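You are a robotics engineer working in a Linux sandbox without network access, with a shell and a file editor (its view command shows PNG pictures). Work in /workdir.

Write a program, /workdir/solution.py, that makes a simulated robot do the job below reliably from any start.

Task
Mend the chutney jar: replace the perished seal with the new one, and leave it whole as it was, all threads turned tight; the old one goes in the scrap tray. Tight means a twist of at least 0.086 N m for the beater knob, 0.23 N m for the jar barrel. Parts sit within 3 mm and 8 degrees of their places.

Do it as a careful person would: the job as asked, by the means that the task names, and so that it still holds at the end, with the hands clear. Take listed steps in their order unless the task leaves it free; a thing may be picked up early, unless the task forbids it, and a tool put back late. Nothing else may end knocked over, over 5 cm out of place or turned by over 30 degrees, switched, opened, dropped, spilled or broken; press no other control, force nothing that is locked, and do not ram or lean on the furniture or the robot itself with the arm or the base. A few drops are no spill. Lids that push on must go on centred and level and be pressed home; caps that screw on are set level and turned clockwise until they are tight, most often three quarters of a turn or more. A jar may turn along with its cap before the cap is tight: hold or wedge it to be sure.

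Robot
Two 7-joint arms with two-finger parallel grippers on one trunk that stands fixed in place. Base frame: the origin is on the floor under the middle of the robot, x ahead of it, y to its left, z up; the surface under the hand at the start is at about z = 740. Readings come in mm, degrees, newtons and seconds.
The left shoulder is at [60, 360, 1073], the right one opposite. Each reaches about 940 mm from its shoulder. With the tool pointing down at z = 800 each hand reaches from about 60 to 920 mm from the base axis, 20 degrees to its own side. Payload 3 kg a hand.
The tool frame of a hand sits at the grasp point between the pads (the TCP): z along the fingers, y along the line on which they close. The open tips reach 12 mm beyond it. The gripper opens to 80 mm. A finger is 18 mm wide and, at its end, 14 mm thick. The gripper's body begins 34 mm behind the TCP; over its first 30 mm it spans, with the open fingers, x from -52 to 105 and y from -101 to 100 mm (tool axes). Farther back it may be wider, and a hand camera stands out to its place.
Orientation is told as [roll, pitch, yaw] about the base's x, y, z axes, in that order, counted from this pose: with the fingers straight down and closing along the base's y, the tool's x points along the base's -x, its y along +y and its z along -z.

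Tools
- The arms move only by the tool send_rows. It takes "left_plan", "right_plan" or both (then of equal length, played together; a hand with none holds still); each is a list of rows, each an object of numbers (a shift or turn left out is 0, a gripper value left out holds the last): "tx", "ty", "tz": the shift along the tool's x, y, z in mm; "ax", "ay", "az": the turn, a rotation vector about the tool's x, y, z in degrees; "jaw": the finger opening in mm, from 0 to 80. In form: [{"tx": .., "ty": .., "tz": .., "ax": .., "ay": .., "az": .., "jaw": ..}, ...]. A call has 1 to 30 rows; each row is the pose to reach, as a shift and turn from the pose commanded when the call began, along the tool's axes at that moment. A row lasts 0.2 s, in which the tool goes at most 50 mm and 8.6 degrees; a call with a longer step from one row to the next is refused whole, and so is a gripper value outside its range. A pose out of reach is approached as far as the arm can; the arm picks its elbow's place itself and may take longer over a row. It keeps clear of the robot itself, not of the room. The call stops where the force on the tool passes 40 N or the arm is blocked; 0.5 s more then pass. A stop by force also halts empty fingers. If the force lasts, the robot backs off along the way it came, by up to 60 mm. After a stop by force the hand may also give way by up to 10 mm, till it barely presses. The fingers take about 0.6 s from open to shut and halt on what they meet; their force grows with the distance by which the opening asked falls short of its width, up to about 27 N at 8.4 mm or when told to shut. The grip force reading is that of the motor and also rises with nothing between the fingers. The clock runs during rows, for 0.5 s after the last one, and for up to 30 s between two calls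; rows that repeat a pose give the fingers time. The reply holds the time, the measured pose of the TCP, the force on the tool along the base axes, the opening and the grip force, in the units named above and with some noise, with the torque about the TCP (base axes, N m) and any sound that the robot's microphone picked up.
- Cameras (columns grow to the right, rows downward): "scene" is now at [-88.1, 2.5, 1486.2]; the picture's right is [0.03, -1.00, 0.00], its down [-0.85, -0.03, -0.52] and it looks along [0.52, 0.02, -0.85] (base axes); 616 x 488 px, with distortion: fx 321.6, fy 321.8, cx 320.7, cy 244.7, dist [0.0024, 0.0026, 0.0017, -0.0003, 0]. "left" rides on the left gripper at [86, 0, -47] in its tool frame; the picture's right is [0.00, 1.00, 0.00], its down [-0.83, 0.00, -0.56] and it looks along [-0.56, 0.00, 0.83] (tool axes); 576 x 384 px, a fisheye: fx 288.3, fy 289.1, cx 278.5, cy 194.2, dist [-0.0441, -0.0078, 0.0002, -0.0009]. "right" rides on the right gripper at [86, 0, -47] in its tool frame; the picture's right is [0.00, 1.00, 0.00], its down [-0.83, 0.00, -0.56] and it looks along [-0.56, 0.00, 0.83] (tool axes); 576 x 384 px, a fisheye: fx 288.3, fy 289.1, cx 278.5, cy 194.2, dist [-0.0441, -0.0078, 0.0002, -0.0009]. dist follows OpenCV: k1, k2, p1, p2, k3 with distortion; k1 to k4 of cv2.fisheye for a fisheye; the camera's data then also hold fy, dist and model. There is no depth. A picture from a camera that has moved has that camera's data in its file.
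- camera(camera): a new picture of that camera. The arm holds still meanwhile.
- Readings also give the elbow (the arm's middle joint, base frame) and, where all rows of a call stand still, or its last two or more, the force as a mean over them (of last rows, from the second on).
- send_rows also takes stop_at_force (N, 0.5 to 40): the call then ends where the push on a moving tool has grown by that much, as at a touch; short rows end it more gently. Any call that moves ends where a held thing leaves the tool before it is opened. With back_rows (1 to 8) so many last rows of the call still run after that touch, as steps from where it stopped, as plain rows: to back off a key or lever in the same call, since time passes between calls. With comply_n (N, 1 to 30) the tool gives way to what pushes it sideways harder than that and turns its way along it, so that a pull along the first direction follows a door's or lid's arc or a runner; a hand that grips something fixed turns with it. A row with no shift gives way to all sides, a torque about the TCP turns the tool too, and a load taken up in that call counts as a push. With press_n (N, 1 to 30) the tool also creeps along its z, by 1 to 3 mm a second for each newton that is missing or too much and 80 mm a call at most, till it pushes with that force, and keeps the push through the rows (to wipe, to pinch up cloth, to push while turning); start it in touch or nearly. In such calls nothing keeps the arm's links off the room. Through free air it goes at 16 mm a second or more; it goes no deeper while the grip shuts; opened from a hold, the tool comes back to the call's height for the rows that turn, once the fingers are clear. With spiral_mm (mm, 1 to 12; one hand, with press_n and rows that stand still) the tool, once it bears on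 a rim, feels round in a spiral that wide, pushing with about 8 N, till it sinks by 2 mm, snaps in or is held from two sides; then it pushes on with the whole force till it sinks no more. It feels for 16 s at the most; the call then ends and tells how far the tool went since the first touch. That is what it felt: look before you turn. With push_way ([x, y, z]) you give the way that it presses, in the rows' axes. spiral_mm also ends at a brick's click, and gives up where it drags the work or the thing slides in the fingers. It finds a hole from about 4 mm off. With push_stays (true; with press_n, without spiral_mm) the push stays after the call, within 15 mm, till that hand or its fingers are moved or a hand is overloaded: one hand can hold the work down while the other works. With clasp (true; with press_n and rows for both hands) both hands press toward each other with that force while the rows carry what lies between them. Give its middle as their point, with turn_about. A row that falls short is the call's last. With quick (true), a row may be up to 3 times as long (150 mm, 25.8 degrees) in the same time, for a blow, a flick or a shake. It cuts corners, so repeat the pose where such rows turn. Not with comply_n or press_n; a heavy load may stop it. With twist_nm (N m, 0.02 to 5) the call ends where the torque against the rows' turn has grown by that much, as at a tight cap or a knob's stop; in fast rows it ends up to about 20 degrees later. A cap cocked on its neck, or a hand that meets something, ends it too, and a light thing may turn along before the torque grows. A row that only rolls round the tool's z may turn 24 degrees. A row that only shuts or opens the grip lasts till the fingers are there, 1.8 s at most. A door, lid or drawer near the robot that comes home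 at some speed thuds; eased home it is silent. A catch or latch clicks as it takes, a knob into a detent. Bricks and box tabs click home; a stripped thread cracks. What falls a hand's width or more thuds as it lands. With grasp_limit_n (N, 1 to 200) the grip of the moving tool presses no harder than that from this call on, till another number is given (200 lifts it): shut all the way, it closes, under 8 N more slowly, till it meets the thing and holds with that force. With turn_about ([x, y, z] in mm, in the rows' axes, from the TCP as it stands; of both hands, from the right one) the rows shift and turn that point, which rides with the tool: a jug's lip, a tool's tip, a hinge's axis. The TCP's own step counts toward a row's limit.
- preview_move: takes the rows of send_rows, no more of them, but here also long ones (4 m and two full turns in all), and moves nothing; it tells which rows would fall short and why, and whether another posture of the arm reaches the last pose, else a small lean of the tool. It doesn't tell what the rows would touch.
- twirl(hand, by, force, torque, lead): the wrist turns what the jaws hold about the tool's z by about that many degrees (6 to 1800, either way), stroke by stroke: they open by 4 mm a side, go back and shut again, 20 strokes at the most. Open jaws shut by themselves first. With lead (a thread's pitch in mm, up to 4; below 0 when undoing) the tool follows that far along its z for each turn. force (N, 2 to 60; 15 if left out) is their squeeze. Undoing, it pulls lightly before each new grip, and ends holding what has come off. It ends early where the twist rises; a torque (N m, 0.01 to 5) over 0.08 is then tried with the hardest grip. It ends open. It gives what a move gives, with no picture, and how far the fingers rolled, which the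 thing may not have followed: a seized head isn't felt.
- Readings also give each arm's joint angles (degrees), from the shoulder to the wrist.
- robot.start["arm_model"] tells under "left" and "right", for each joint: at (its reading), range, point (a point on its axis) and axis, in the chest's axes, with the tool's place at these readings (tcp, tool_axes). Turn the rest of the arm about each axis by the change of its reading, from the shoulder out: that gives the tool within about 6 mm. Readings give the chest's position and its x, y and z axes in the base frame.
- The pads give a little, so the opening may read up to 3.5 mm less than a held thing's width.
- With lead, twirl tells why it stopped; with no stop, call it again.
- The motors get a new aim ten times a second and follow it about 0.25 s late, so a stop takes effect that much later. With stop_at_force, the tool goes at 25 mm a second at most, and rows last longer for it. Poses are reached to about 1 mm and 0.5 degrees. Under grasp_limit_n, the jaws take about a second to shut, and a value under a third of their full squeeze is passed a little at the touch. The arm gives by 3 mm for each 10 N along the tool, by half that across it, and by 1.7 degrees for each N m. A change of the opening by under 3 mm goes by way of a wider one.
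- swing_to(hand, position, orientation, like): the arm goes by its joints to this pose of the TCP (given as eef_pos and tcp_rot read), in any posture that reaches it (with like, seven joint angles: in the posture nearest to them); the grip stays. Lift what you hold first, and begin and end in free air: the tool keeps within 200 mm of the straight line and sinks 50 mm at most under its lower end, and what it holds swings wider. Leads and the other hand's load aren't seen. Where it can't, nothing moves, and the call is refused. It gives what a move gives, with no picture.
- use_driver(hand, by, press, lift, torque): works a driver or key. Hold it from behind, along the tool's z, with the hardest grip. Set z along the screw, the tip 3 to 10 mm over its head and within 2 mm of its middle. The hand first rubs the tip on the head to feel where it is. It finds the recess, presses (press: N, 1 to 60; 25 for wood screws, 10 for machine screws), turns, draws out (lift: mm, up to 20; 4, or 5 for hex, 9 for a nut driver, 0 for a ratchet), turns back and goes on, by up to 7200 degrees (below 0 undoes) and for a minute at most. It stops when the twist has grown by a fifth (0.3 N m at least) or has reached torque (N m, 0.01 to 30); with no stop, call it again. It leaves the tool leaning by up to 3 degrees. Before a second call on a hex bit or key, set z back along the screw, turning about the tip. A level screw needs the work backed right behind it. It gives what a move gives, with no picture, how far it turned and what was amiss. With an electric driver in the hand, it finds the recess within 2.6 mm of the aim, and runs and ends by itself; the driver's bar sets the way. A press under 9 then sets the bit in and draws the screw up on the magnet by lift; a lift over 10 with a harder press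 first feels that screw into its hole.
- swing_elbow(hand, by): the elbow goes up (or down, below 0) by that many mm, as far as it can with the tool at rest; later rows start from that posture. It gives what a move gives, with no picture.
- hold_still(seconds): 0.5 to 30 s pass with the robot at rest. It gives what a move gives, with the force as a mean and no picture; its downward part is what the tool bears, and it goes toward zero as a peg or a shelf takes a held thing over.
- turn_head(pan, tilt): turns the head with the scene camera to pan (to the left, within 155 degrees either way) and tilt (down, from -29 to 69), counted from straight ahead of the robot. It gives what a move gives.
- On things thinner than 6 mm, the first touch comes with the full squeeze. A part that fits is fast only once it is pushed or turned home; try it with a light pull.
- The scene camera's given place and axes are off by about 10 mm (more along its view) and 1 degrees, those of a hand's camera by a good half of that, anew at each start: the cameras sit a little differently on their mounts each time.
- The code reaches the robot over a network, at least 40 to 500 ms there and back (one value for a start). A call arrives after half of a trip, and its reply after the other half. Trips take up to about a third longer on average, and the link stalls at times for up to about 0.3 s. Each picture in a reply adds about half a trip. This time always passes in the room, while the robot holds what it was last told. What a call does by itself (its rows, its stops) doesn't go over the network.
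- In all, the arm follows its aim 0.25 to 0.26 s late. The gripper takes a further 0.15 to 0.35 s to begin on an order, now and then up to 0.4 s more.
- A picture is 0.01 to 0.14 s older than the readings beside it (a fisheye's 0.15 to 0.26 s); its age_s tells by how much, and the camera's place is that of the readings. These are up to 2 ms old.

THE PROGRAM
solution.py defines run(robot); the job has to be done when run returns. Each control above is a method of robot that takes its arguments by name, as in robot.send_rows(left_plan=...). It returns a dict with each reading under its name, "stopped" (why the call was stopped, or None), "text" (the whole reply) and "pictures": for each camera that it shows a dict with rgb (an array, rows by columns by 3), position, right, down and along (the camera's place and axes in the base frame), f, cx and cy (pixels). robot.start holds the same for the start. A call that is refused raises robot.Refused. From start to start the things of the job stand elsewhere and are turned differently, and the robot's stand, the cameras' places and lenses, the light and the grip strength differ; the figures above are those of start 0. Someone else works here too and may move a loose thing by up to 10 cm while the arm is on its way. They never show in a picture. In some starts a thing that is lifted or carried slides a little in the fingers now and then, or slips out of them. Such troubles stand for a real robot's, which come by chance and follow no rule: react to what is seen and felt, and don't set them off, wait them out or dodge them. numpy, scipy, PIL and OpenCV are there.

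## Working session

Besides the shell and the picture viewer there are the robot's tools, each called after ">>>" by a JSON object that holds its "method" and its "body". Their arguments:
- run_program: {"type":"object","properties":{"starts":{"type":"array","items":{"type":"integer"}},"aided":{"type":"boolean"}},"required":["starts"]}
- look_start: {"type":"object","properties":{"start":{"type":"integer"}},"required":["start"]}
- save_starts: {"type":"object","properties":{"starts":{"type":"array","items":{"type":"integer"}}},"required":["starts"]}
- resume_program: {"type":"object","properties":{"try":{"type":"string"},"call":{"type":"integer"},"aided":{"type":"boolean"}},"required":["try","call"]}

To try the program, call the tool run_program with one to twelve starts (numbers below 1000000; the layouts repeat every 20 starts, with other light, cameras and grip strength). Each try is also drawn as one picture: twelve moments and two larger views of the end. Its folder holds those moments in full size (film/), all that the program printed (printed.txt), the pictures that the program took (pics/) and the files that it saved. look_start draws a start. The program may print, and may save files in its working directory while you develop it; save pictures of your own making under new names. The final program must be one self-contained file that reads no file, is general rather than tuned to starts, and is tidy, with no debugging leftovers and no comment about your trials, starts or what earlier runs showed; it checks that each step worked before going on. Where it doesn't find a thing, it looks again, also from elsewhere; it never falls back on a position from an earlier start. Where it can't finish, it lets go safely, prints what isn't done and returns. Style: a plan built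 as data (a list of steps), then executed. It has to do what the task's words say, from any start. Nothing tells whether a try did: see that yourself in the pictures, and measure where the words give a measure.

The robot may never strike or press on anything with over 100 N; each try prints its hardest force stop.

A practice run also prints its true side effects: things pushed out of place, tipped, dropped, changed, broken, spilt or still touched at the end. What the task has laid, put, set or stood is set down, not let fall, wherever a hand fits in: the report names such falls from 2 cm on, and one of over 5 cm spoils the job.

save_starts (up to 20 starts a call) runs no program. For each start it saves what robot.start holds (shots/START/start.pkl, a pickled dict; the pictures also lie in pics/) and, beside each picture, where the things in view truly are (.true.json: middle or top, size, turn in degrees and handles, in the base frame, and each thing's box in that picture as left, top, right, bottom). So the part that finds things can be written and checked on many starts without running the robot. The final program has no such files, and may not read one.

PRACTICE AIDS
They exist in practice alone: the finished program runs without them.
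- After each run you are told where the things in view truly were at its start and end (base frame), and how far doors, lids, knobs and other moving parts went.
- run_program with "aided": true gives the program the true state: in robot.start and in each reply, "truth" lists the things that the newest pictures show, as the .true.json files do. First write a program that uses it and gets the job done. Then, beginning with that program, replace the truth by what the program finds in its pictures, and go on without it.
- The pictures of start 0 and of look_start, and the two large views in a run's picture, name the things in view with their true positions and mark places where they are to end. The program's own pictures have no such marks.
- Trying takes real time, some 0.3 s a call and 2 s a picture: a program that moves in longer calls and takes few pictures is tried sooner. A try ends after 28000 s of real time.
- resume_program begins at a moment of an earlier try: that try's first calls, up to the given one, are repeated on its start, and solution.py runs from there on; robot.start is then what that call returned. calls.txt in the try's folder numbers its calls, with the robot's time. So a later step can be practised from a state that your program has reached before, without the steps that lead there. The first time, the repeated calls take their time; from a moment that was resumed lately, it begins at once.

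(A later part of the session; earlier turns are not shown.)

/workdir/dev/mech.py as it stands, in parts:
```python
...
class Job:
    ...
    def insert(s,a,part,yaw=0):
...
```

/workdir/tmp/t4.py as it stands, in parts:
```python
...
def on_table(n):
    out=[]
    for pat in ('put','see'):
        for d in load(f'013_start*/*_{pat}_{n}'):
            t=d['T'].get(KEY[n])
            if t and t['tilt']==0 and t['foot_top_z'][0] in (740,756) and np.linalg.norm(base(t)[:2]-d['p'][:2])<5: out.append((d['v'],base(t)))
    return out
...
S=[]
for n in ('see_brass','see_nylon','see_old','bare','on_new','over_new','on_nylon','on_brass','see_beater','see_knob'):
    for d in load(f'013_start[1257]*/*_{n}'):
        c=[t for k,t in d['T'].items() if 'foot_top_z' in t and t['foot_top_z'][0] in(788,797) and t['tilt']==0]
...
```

View /workdir/tmp/m.png

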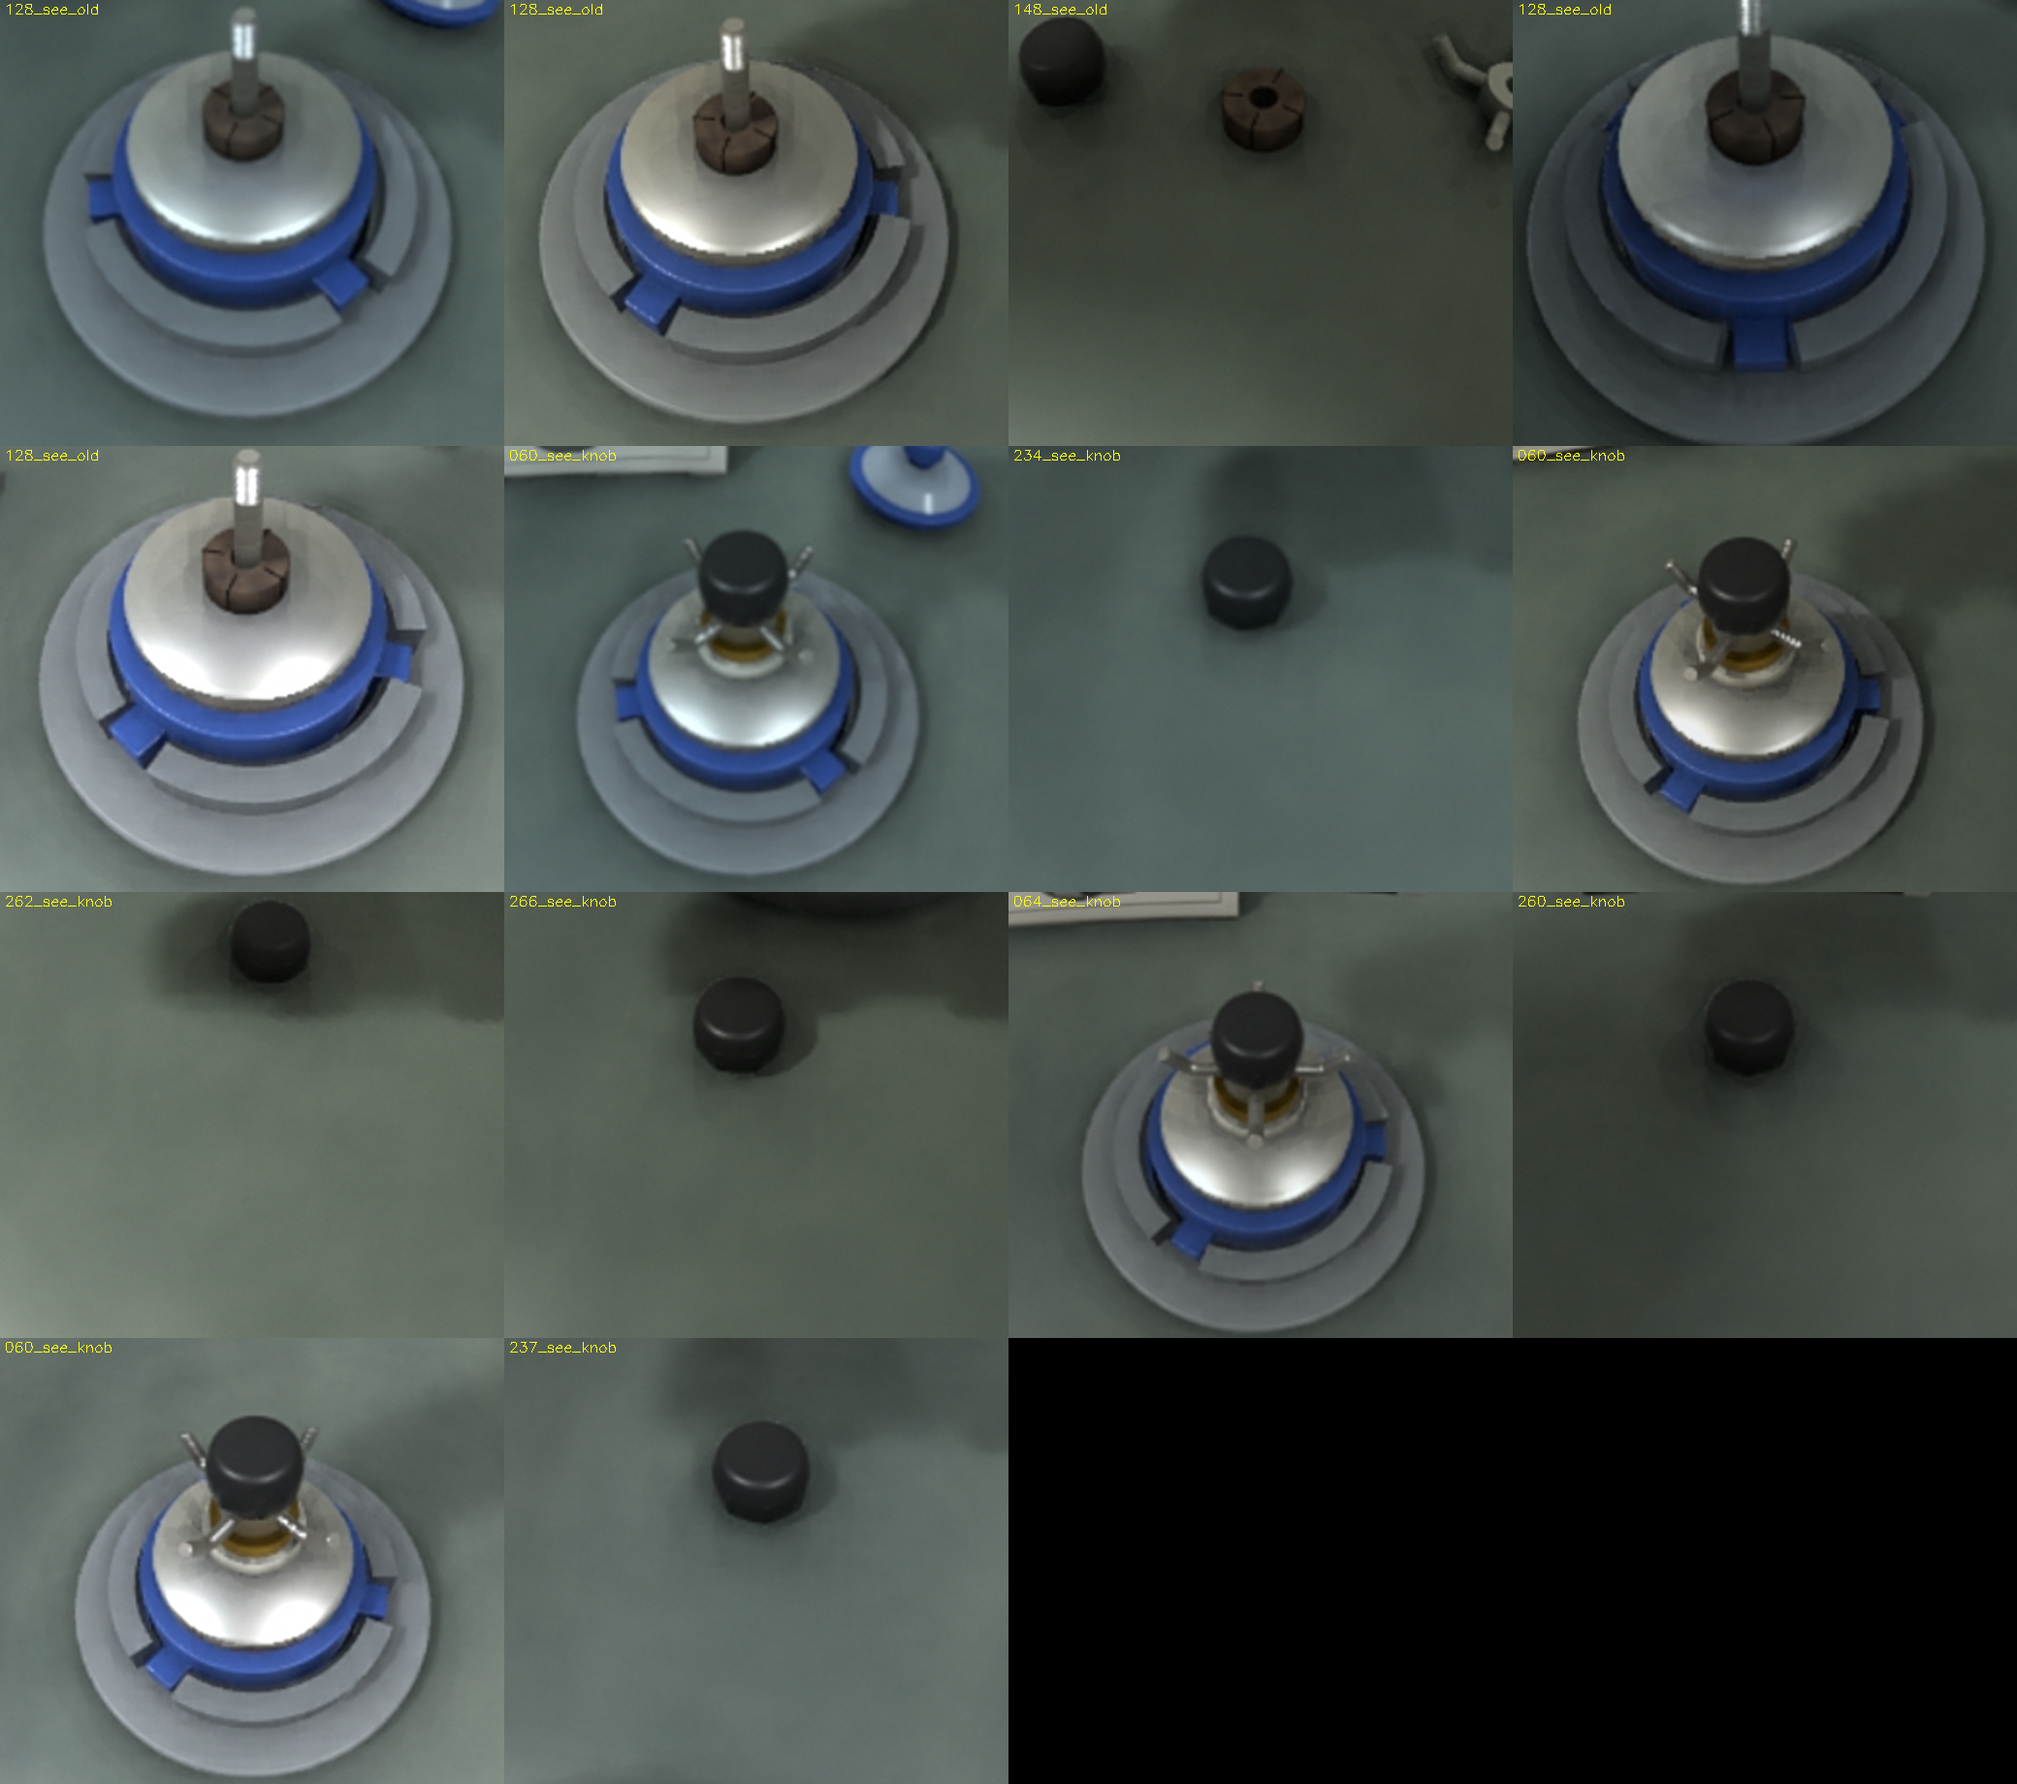

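```bash
cd /workdir; cat runs/014_start5/printed.txt | cut -c1-90 | awk '{printf "%s%s", $0, (NR%2?"  |  ":"\n")}' | head -50; sed -n '7,34p' runs/016_start10/log.txt | grep " r  t" | cut -c1-80; grep -B3 -A4 "see knob" runs/016_start*/log.txt -h | cut -c1-90
```

```text
from [-120, 0, 0]  |  l fast           [ 1.8  0.7  0.0] [0.0, 0.2, 0.0] 
l hold           [ 1.1  0.6 -0.1] [0.0, 0.0, 0.0]   |  l down15 fast    [ 0.4  0.8 -0.2] [0.0, 0.0, 0.0] 
l down10 slow    [ 0.0  0.0 -0.3] [0.0, 0.0, 0.0]   |  l down5 slower   [ 0.0  0.0  0.6] [0.0, 0.0, 0.0] 
l medium         [ 0.6  0.0 -0.2] [0.0, 0.1, 0.0]   |  l down25         [ 0.1  0.1  0.0] [0.0, 0.0, 0.0] 
l fast           [ 0.8  0.3 -0.2] [0.0, 0.2, 0.0]   |  l spiral         [-0.1 -0.3  0.0] [0.0, 0.0, 0.0] 
l down16         [-0.1  0.1 -0.2] [0.0, 0.0, 0.0]   |  from [0, 150, 0]
l fast           [-0.3 -0.5 -1.0] [0.2, 0.0, 0.0]   |  l hold           [-0.3  0.3 -1.2] [0.0, 0.0, 0.0] 
l down15 fast    [-0.3  0.4  0.0] [0.0, 0.0, 0.0]   |  l down10 slow    [-0.2  0.5  0.2] [0.0, 0.0, 0.0] 
l down5 slower   [-0.2  0.3  0.2] [0.0, 0.0, 0.0]   |  l medium         [-0.3 -0.2  0.2] [0.1, 0.0, 0.0] 
l down25         [ 0.0  0.0 -0.3] [0.0, 0.0, 0.0]   |  l fast           [-0.9 -0.5  0.1] [0.2, 0.0, 0.0] 
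l spiral         [ 0.0  0.3 -0.1] [0.0, 0.0, 0.0]   |  l down16         [-0.1  0.2  0.4] [0.0, 0.0, 0.0] 
from [-60, -100, 0]  |  l fast           [ 0.7 -0.8  0.4] [-0.1, 0.1, -0.1] 
l hold           [ 0.6 -0.9  0.2] [0.0, 0.0, 0.0]   |  l down15 fast    [ 0.4 -0.7  0.0] [0.0, 0.0, 0.0] 
l down10 slow    [ 0.2  0.1  0.1] [0.0, 0.0, 0.0]   |  l down5 slower   [ 0.0 -0.1  0.2] [0.0, 0.0, 0.0] 
l medium         [ 0.1 -0.4 -0.3] [0.0, 0.0, 0.0]   |  l down25         [ 0.4 -0.2  0.1] [0.0, 0.0, 0.0] 
l fast           [ 0.3  0.5  0.7] [-0.2, 0.1, 0.0]   |  l spiral         [ 0.0  0.3 -0.3] [0.0, 0.0, 0.0] 
l down16         [ 0.1  0.5  0.1] [0.0, 0.0, 0.0]   |  creep
l 0 1 [-0.4  0.3 -0.3  0.3 -0.3  0.3 -0.2] [-0.2  0.5  0.0]  |  l 0 -1 [ 0.3  0.8  0.3 -0.1  0.4 -0.2  0.3] [ 0.3  0.6 -0.1]
l 1 1 [ 0.1 -0.4  0.2  0.7  0.1 -0.4  0.3] [ 0.5  0.3  0.0]  |  l 1 -1 [ 0.7  0.1 -0.5  0.1 -0.3  0.3 -0.4] [ 0.2 -0.4  0.2]
l 2 1 [-0.4  0.3 -0.3 -0.8 -0.3  0.3 -0.3] [ 0.4 -0.2 -0.3]  |  l 2 -1 [ 0.2  0.7  0.0  0.6  0.0  0.6  0.0] [ 0.4 -0.3  0.0]
l rest           [-0.4 -0.6 -0.8] [-0.1, 0.0, 0.0]   |  from [-120, 0, 0]
r fast           [ 0.6  0.3  0.5] [0.0, 0.2, 0.0]   |  r hold           [ 0.1  0.3  0.1] [0.0, 0.0, 0.0] 
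r down15 fast    [ 0.3  0.4  0.6] [0.0, 0.0, 0.0]   |  r down10 slow    [ 0.0  0.3 -0.3] [0.0, 0.0, 0.0] 
r down5 slower   [ 0.2  0.3  0.0] [0.0, 0.0, 0.0]   |  r medium         [-0.6 -0.5  0.3] [0.0, 0.0, 0.0] 
r down25         [-0.6  0.1  0.4] [0.0, 0.0, 0.0]   |  r fast           [ 0.5  0.2  0.7] [0.0, 0.2, 0.0] 
r spiral         [-0.3  0.8  0.0] [0.0, 0.0, 0.0]   |  r down16         [-0.2 -0.3 -0.6] [0.0, 0.0, 0.0] 
from [0, -150, 0]  |  r fast           [-1.4  0.2 -0.1] [0.0, 0.0, 0.0] 
r hold           [-1.4  0.3 -0.1] [0.0, 0.0, 0.0]   |  r down15 fast    [-0.5  0.6  0.7] [0.0, 0.0, 0.0] 
r down10 slow    [-0.4  0.2  0.2] [0.0, 0.0, 0.0]   |  r down5 slower   [ 0.0  0.2 -0.1] [0.0, 0.0, 0.0] 
r medium         [ 0.9  0.0  0.2] [-0.1, 0.0, 0.0]   |  r down25         [ 0.2  0.1 -0.1] [0.0, 0.0, 0.0] 
r fast           [-0.2 -1.7 -0.4] [0.0, 0.0, 0.0]   |  r spiral         [ 0.5  0.1  0.3] [0.0, 0.0, 0.0] 
r down16         [ 0.3 -0.1  0.3] [0.0, 0.0, 0.0]   |  from [-60, 100, 0]
r fast           [-0.2 -0.2  0.1] [0.2, 0.1, 0.0]   |  r hold           [-0.3 -0.2 -0.1] [0.0, 0.0, 0.0] 
r down15 fast    [-1.4  0.1  0.2] [0.0, 0.0, 0.0]   |  r down10 slow    [ 0.1  0.0  0.1] [0.0, 0.0, 0.0] 
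r down5 slower   [ 0.1  0.1  0.1] [0.0, 0.0, 0.0]   |  r medium         [ 0.2 -0.6 -0.1] [0.0, 0.0, 0.0] 
r down25         [ 0.0 -0.5 -0.1] [0.0, 0.0, 0.0]   |  r fast           [-0.9 -0.3  0.2] [0.1, 0.1, 0.1] 
r spiral         [-0.2 -0.1  0.2] [0.0, 0.0, 0.0]   |  r down16         [-0.1  0.0  0.4] [0.0, 0.0, 0.0] 
creep  |  r 0 1 [-0.7 -0.4  0.4 -0.1  0.3 -0.2  0.4] [ 0.4  0.5  0.5]
r 0 -1 [ 0.4 -0.2  0.4  0.0  0.5  0.0  0.5] [ 0.5  0.2 -0.3]  |  r 1 1 [-0.2  0.2 -0.3  0.3 -0.2  0.4 -0.2] [ 0.2 -0.2  0.2]
r 1 -1 [ 0.3 -0.3  0.2  0.7  0.2 -0.4  0.2] [ 0.1  0.2  0.2]  |  r 2 1 [ 0.8  0.3 -0.2  0.2 -0.3  0.1 -0.4] [-0.1  0.2 -0.4]
r 2 -1 [ 0.1 -0.4  0.1  0.6  0.1  0.7  0.0] [-0.1  0.2  0.0]  |  r rest           [-0.3  0.5 -0.1] [0.2, -0.1, 0.0] 
12  r  t 20.1 p [611.6,7.9,914.4] r [0.0,0.1,115.3] F [-0.3,0.4,-0.4] Tz 0.02 w 
13  r  t 22.4 p [612.9,8.9,891.6] r [0.0,0.1,115.3] F [0.3,-0.4,0.4] Tz 0.03 w 4
14  r  t 25.0 p [612.7,9.0,891.5] r [0.0,0.1,115.7] F [0.3,0.2,-0.3] Tz -0.04 w 
15  r  t 26.9 p [611.6,8.5,904.1] r [0.0,0.1,115.7] F [1.0,0.0,-0.2] Tz -0.03 w 
16  r  t 28.5 p [612.4,8.7,925.1] r [0.0,0.1,115.7] F [0.2,-0.6,-0.5] Tz 0.02 w 
21  r  t 37.1 p [731.9,-90.8,926.9] r [-0.2,0.0,0.4] F [0.6,0.6,-0.7] Tz -0.02 w
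22  r  t 38.5 p [733.1,-93.0,781.7] r [-0.1,0.0,-0.1] F [-0.3,0.4,-0.1] Tz 0.01 
24  r  t 42.2 p [732.0,-90.6,772.1] r [-0.2,0.1,-0.1] F [-0.3,1.2,0.1] Tz 0.01 w
25  r  t 43.5 p [730.4,-93.0,919.1] r [-0.2,0.1,-0.1] F [0.1,-1.1,-0.4] Tz 0.05 
26  r  t 45.2 p [612.8,10.0,920.1] r [-0.1,0.0,0.0] F [-0.6,-0.7,-0.2] Tz 0.01 w
28  r  t 46.3 p [612.7,9.3,874.5] r [0.0,0.0,-0.1] F [0.3,-0.2,0.6] Tz 0.03 w 80
29  r  t 47.8 p [611.9,9.1,849.9] r [-0.1,0.1,0.0] F [-0.4,0.6,0.5] Tz 0.0 w 80.
30  r  t 49.5 p [612.0,9.2,849.9] r [-0.1,0.1,0.0] F [0.8,-0.5,-0.4] Tz -0.01 w 
105  r  t 172.0 p [550.6,-182.2,918.9] r [-0.1,-0.1,-0.5] F [-0.1,0.4,-0.1] Tz -0.03 w 80.
106  r  t 174.3 p [611.1,7.9,919.5] r [-0.2,0.1,-0.2] F [-0.5,-0.8,-1.2] Tz -0.01 w 35.7 0
107  r  t 176.0 p [611.6,10.7,890.0] r [-0.2,0.1,-0.3] F [0.2,-0.8,-0.1] Tz -0.01 w 35.7 0
108 camera right see knob
109  r  t 177.4 p [612.1,9.4,855.4] r [-0.2,0.1,-0.2] F [-0.8,-0.7,-0.2] Tz 0.0 w 35.7 0.1
110  r  t 178.8 p [612.1,9.4,834.4] r [-0.2,0.2,-0.2] F [0.2,1.0,-0.6] Tz 0.01 w 35.7 0.0
111  r  t 179.9 p [612.2,9.3,834.5] r [-0.1,0.1,-0.2] F [0.6,-1.3,-0.1] Tz -0.01 w 21.6 38
112  r  t 181.5 p [612.2,9.0,834.6] r [0.1,0.1,1.5] F [0.3,-0.6,0.7] Tz -0.05 w 21.6 37.9
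--
105  r  t 190.0 p [547.9,-158.9,919.6] r [-0.1,-0.2,0.0] F [0.9,-0.5,0.0] Tz -0.02 w 79.9 
106  r  t 191.8 p [610.7,27.4,917.9] r [-0.1,0.2,-0.1] F [0.5,0.3,-0.5] Tz -0.02 w 36.0 0.
107  r  t 192.9 p [610.4,26.3,886.5] r [0.1,0.1,-0.1] F [-0.9,0.3,0.3] Tz -0.03 w 36.0 0.1
108 camera right see knob
109  r  t 194.8 p [608.1,28.7,854.4] r [0.1,0.1,0.0] F [0.0,0.2,-1.0] Tz -0.03 w 36.0 0.1
110  r  t 196.4 p [608.3,28.7,834.9] r [0.1,0.1,-0.1] F [-0.3,-0.5,0.2] Tz -0.02 w 36.0 0.
111  r  t 197.9 p [608.1,28.8,835.0] r [0.0,0.1,-0.1] F [0.0,-0.3,-0.3] Tz 0.0 w 22.1 28.7
112  r  t 199.7 p [607.7,28.8,834.7] r [-0.1,0.1,1.7] F [-0.3,0.5,0.0] Tz -0.07 w 22.1 29.
```

```bash
cd /workdir; cat > dev/vis2.py <<'E'
from collections import namedtuple
import cv2
import numpy as np
from scipy import ndimage
from scipy.optimize import least_squares, minimize
from scipy.spatial.transform import Rotation
TABLE = 740.0
Edge = namedtuple("Edge", "radius height first last channel sign")
CHANNELS = {"blue": (-0.5, -0.5, 1), "warm": (1, 0, -1), "red": (1, -1, 0), "light": (1 / 3, 1 / 3, 1 / 3)}

def square(centre, span, step):
    ticks = np.arange(-span, span + step / 2, step)
    return np.stack(np.meshgrid(ticks, ticks, indexing="ij"), -1) + np.asarray(centre)[:2]

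def at_height(xy, z):
    return np.concatenate([xy, np.full(xy.shape[:-1] + (1,), z)], -1)

class View:
    def __init__(self, picture, mount=np.zeros(6)):
        self.picture, self.mount = picture, mount
        self.axes = np.array([picture["right"], picture["down"], picture["along"]], float)
        self.rgb = picture["rgb"].astype(np.float32)
        below = self.flat(square(self.eye + self.axes[2] * (TABLE - self.eye[2]) / self.axes[2, 2], 150, 10), TABLE)
        self.rgb /= np.median(below[below.max(-1) > 8], 0)
        self.cache = {}

    @property
    def eye(self):
        return self.picture["position"] + self.mount[:3] @ self.axes

    def local(self, points, mount):
        turn = Rotation.from_rotvec(mount[3:], degrees=True).as_matrix()
        return ((points - self.picture["position"]) @ self.axes.T - mount[:3]) @ turn

    def project(self, points):
        x, y, z = np.moveaxis(self.local(points, self.mount), -1, 0)
        lens, k = self.picture, self.picture["dist"]
        if lens.get("model") == "fisheye":
            off = np.hypot(x, y) + 1e-9
            angle = np.arctan2(off, z)
            scale = angle * np.polyval([*k[3::-1], 1], angle ** 2) / off
            u, v, seen = x * scale, y * scale, angle < 1.0
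        else:
            x, y = x / np.maximum(z, 1), y / np.maximum(z, 1)
            off = x * x + y * y
            scale = np.polyval([k[4], k[1], k[0], 1], off)
            u = x * scale + 2 * k[2] * x * y + k[3] * (off + 2 * x * x)
            v = y * scale + 2 * k[3] * x * y + k[2] * (off + 2 * y * y)
            seen = off < 3
        return np.where(seen[..., None], np.stack([lens["f"] * u + lens["cx"], lens["fy"] * v + lens["cy"]], -1), -99)

    def flat(self, grid, z):
        return cv2.remap(self.rgb, self.project(at_height(grid, z)).astype(np.float32), None, cv2.INTER_LINEAR)

    def slopes(self, channel, blur):
        if (channel, blur) not in self.cache:
            plane = cv2.GaussianBlur(self.rgb @ np.float32(CHANNELS[channel]), (0, 0), blur)
            shade = cv2.GaussianBlur(self.rgb.mean(-1), (0, 0), 12).clip(0.3, 1.5)
            self.cache[channel, blur] = [g * 2.5 * np.hypot(blur, 1) / shade for g in np.gradient(plane)]
        return self.cache[channel, blur]

    def match(self, shape, centres, blur=0.8, spacing=6, soft=0.15, parts=False):
        toward = np.arctan2(*(self.eye - centres).T[1::-1])[:, None]
        votes = []
        for edge in shape:
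            a = toward + np.radians(np.linspace(edge.first, edge.last, max(3, int((edge.last - edge.first) / spacing))))
            pixels = self.project(centres[:, None] + at_height(edge.radius * np.dstack([np.cos(a), np.sin(a)]), edge.height))
            along = np.gradient(pixels, axis=1)
            along /= np.linalg.norm(along, axis=-1, keepdims=True) + 1e-9
            down, right = (ndimage.map_coordinates(g, pixels.T[::-1], order=1).T for g in self.slopes(edge.channel, blur))
            across = down * along[..., 0] - right * along[..., 1]
            votes.append((across * edge.sign if edge.sign else abs(across)) / (np.hypot(down, right) + soft))
        if parts: return [v.mean() for v in votes]
        return np.hstack(votes).mean(1)

    def refine(self, shape, place, free=2):
        pixel = np.linalg.norm(self.eye - place) / self.picture["f"]
        shifted = lambda shift: (place + np.r_[shift, np.zeros(3 - free)])[None]
        fit = minimize(lambda shift: -self.match(shape, shifted(shift), spacing=3, soft=0.5)[0], np.zeros(free), method="Nelder-Mead",
                       options=dict(initial_simplex=np.vstack([np.zeros(free), np.eye(free) * pixel]), xatol=0.02, fatol=1e-4))
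        return shifted(fit.x)[0], self.match(shape, shifted(fit.x))[0]

    def search(self, shape, guess, span, count=3):
        pixel = np.linalg.norm(self.eye - guess) / self.picture["f"]
        centres = at_height(square(guess, span, 2 * pixel), guess[2])
        score = self.match(shape, centres.reshape(-1, 3), blur=1.5, spacing=20).reshape(centres.shape[:2])
        peaks = score == ndimage.maximum_filter(score, 9)
        best = centres[peaks][np.argsort(-score[peaks])[:count]]
        return sorted((self.refine(shape, place) for place in best), key=lambda hit: -hit[1])
E
cat > dev/data.py <<'E'
import pickle,glob,itertools,numpy as np,sys,importlib,os
V=importlib.import_module(os.environ.get('V','vis2')); globals().update({k:v for k,v in vars(V).items() if not k.startswith('__')})
from scipy.optimize import minimize
np.set_printoptions(precision=2,suppress=True,linewidth=220)
KEY={'lid':'chutney jar lid','barrel':'jar barrel','knob':'beater knob','beater':'wire beater','brass':'thrust washer','nylon':'nylon washer','old':'perished seal','new':'new seal'}
def load(pat):
    for f in sorted(glob.glob('/workdir/runs/'+pat+'.pkl')):
        d=pickle.load(open(f,'rb')); d['f']=f[14:-4]; d['T']={t['name']:t for t in d['truth'] or []}
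        if d['mount'] is None and d['cam']!='scene': continue
        d['v']=View(d['pic'],np.zeros(6) if d['mount'] is None else d['mount']); d['p']=np.array(d['rep'][d['cam']+'_eef_pos']) if d['cam']!='scene' else None
        yield d
def base(t): return np.array([*t['centre'][:2],t['foot_top_z'][0]],float)
def tune(samples,shape,free,rounds=2):
    """keeps the mean error along the view at zero"""
    shape=list(shape); P=[b for v,b in samples]; ax=np.array([np.r_[(b-v.eye)[:2]/np.linalg.norm((b-v.eye)[:2]),0] for v,b in samples])
    for it in range(rounds+1):
        if it:
            P=np.array([v.refine(shape,b)[0] for v,b in samples]); B=np.array([b for v,b in samples]); P=P-ax*np.median(((P-B)*ax).sum(1))
        for i in sorted({i for i,_ in free}):
            ks=[k for j,k in free if j==i]; e=shape[i]
            mk=lambda q:e._replace(**{k:round(float(getattr(e,k)+x),2) for k,x in zip(ks,q)})
            f=lambda q:-np.mean([v.match([mk(q)],p[None],spacing=4,soft=0.5)[0] for (v,_),p in zip(samples,P)])
            q0=min(itertools.product(*[np.arange(-3,3.1,0.5) if not it else [0]]*len(ks)),key=f)
            r=minimize(f,q0,method='Nelder-Mead',options=dict(initial_simplex=np.array(q0)+np.vstack([np.zeros(len(ks)),0.3*np.eye(len(ks))]),xatol=0.03)); shape[i]=mk(r.x)
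    return shape
def report(name,samples,shape,span=6):
    R=[v.search(shape,b,span)[0] for v,b in samples]; E=np.array([r[0][:2]-b[:2] for r,(v,b) in zip(R,samples)])
    ax=np.array([(b-v.eye)[:2]/np.linalg.norm((b-v.eye)[:2]) for v,b in samples])
    parts=np.array([v.match(shape,r[0][None],parts=True) for r,(v,b) in zip(R,samples)])
    print(name,len(R),'along',(E*ax).sum(1).mean().round(2),'sd',E.std(0),'max',abs(E).max().round(1),'score min/mean',np.min([r[1] for r in R]).round(2),np.mean([r[1] for r in R]).round(2))
    for e,m,n in zip(shape,parts.mean(0),parts.min(0)): print('    ',tuple(e),m.round(2),n.round(2))
    return E,R
E
cat > tmp/t5.py <<'E'
import sys; sys.path.insert(0,'dev')
from data import *
def on_table(n):
    out=[]
    for pat in ('put','see'):
        for d in load(f'013_start*/*_{pat}_{n}'):
            t=d['T'].get(KEY[n])
            if t and t['tilt']==0 and t['foot_top_z'][0] in (740,756) and np.linalg.norm(base(t)[:2]-d['p'][:2])<5: out.append((d['v'],base(t)))
    return out
def disc(r,h,ch,s): return [Edge(r,h,90,270,ch,s),Edge(r,0,-80,80,ch,s),Edge(3.3,h,0,350,'light',1)]
R='radius';H='height'
for n,sh,fr in [('brass',disc(11.4,6,'warm',-1),[(0,R),(1,R),(2,R)]),
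    ('nylon',[Edge(13.4,6,90,270,'light',-1),Edge(13.4,6,-70,70,'light',-1),Edge(13.4,0,-70,70,'light',-1),Edge(3.3,6,0,350,'light',1)],[(0,R),(3,R)]),
    ('new',disc(9.5,9,'red',-1),[(0,R),(1,R),(2,R)]),('old',disc(9.5,9,'red',-1),[]),
    ('beater',[Edge(8.7,8,0,355,'light',-1),Edge(3.3,8,0,350,'light',1)],[(0,R),(1,R)]),
    ('knob',[Edge(11,16,90,270,'light',1),Edge(11,8,55,90,'light',1),Edge(11,8,-90,-55,'light',1),Edge(9,0,-45,45,'light',1)],[(0,R),(0,H),(1,H),(2,H),(3,R)]),
    ('barrel',[Edge(34.0,88,0,355,'light',-1),Edge(32.3,88,0,355,'light',1),Edge(32,0,-60,60,'blue',-1),Edge(32,12,-60,60,'blue',1)],[(2,R),(3,H)]),
    ('lid',[Edge(29.1,11.5,-135,135,'blue',1),Edge(35.2,9,-135,135,'blue',-1)],[(0,R),(0,H),(1,R),(1,H)])]:
    S=on_table(n); report(n,S,tune(S,sh,fr) if fr else sh)
S=[];N=[]
for n in ('see_brass','see_nylon','see_old','bare','on_new','over_new','on_nylon','on_brass','see_beater','see_knob','over_knob','over_barrel'):
    for d in load(f'013_start[1257]*/*_{n}'):
        c=[t for k,t in d['T'].items() if 'foot_top_z' in t and t['foot_top_z'][0] in(788,797,803,809,817) and t['tilt']==0]
        if c and np.linalg.norm(d['p'][:2]-c[0]['centre'][:2])<6: S.append((d['v'],np.array([*c[0]['centre'][:2],778.]))); N.append(d['f'])
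sh=[Edge(30.2,0,-75,75,'blue',1),Edge(29.5,8,85,125,'blue',1),Edge(29.5,8,-125,-85,'blue',1),Edge(35.5,-1,60,115,'blue',-1),Edge(35.5,-1,-115,-60,'blue',-1)]
E,Rr=report('foot',S,tune(S,sh,[(0,R),(0,H),(1,R),(2,R),(3,R),(4,R)]))
for n,e,r in zip(N,E,Rr):
    if abs(e).max()>0.9 or r[1]<0.55: print(n,e,r[1].round(2))
E
time python3 tmp/t5.py
```

```text
brass 8 along -0.39 sd [0.22 0.21] max 0.9 score min/mean 0.81 0.83
     (11.29, 6, 90, 270, 'warm', -1) 0.87 0.85
     (11.1, 0, -80, 80, 'warm', -1) 0.73 0.7
     (3.24, 6, 0, 350, 'light', 1) 0.85 0.83
nylon 8 along 0.01 sd [1.32 0.22] max 3.5 score min/mean 0.43 0.75
     (13.21, 6, 90, 270, 'light', -1) 0.82 0.66
     (13.4, 6, -70, 70, 'light', -1) 0.68 -0.1
     (13.4, 0, -70, 70, 'light', -1) 0.46 -0.29
     (3.28, 6, 0, 350, 'light', 1) 0.85 0.8
new 6 along -0.46 sd [0.6  0.58] max 1.5 score min/mean 0.76 0.81
     (9.35, 9, 90, 270, 'red', -1) 0.84 0.81
     (9.59, 0, -80, 80, 'red', -1) 0.71 0.67
     (3.28, 9, 0, 350, 'light', 1) 0.83 0.78
old 1 along -0.27 sd [0. 0.] max 0.3 score min/mean 0.63 0.63
     (9.5, 9, 90, 270, 'red', -1) 0.57 0.57
     (9.5, 0, -80, 80, 'red', -1) 0.24 0.24
     (3.3, 9, 0, 350, 'light', 1) 0.84 0.84
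beater 9 along -0.67 sd [0.17 0.62] max 1.3 score min/mean 0.79 0.83
     (8.7, 8, 0, 355, 'light', -1) 0.78 0.73
     (3.28, 8, 0, 350, 'light', 1) 0.87 0.85
knob 9 along -0.23 sd [0.52 0.27] max 0.9 score min/mean 0.75 0.76
     (10.11, 15.73, 90, 270, 'light', 1) 0.74 0.73
     (11, 7.67, 55, 90, 'light', 1) 0.75 0.72
     (11, 5.64, -90, -55, 'light', 1) 0.74 0.71
     (8.29, 0, -45, 45, 'light', 1) 0.79 0.77
barrel 12 along -0.64 sd [0.37 0.47] max 1.2 score min/mean 0.66 0.7
     (34.0, 88, 0, 355, 'light', -1) 0.76 0.71
     (32.3, 88, 0, 355, 'light', 1) 0.7 0.6
     (34.83, 0, -60, 60, 'blue', -1) 0.62 0.48
     (32, 5.06, -60, 60, 'blue', 1) 0.62 0.54
lid 12 along 0.05 sd [0.26 0.41] max 0.7 score min/mean 0.77 0.77
     (29.15, 10.98, -135, 135, 'blue', 1) 0.74 0.73
     (35.29, 8.79, -135, 135, 'blue', -1) 0.81 0.8
foot 47 along -0.12 sd [0.52 0.47] max 1.8 score min/mean 0.52 0.66
     (29.98, 1.62, -75, 75, 'blue', 1) 0.74 0.72
     (29.67, 8, 85, 125, 'blue', 1) 0.56 0.08
     (29.71, 8, -125, -85, 'blue', 1) 0.56 0.07
     (35.48, -1, 60, 115, 'blue', -1) 0.59 0.43
     (35.59, -1, -115, -60, 'blue', -1) 0.62 0.29
013_start1/096_see_brass [-1.06 -0.14] 0.69
013_start2/190_on_new [-0.05  1.24] 0.67
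013_start2/064_see_knob [-1.24 -0.31] 0.68
013_start5/268_over_knob [ 0.51 -0.92] 0.58
013_start13/268_over_barrel [0.12 0.03] 0.54
013_start2/289_over_barrel [-1.77 -0.17] 0.57
013_start5/290_over_barrel [ 0.01 -0.74] 0.52
013_start7/297_over_barrel [0.5  0.92] 0.6
real	0m11.487s
user	0m11.030s
sys	0m0.555s
```

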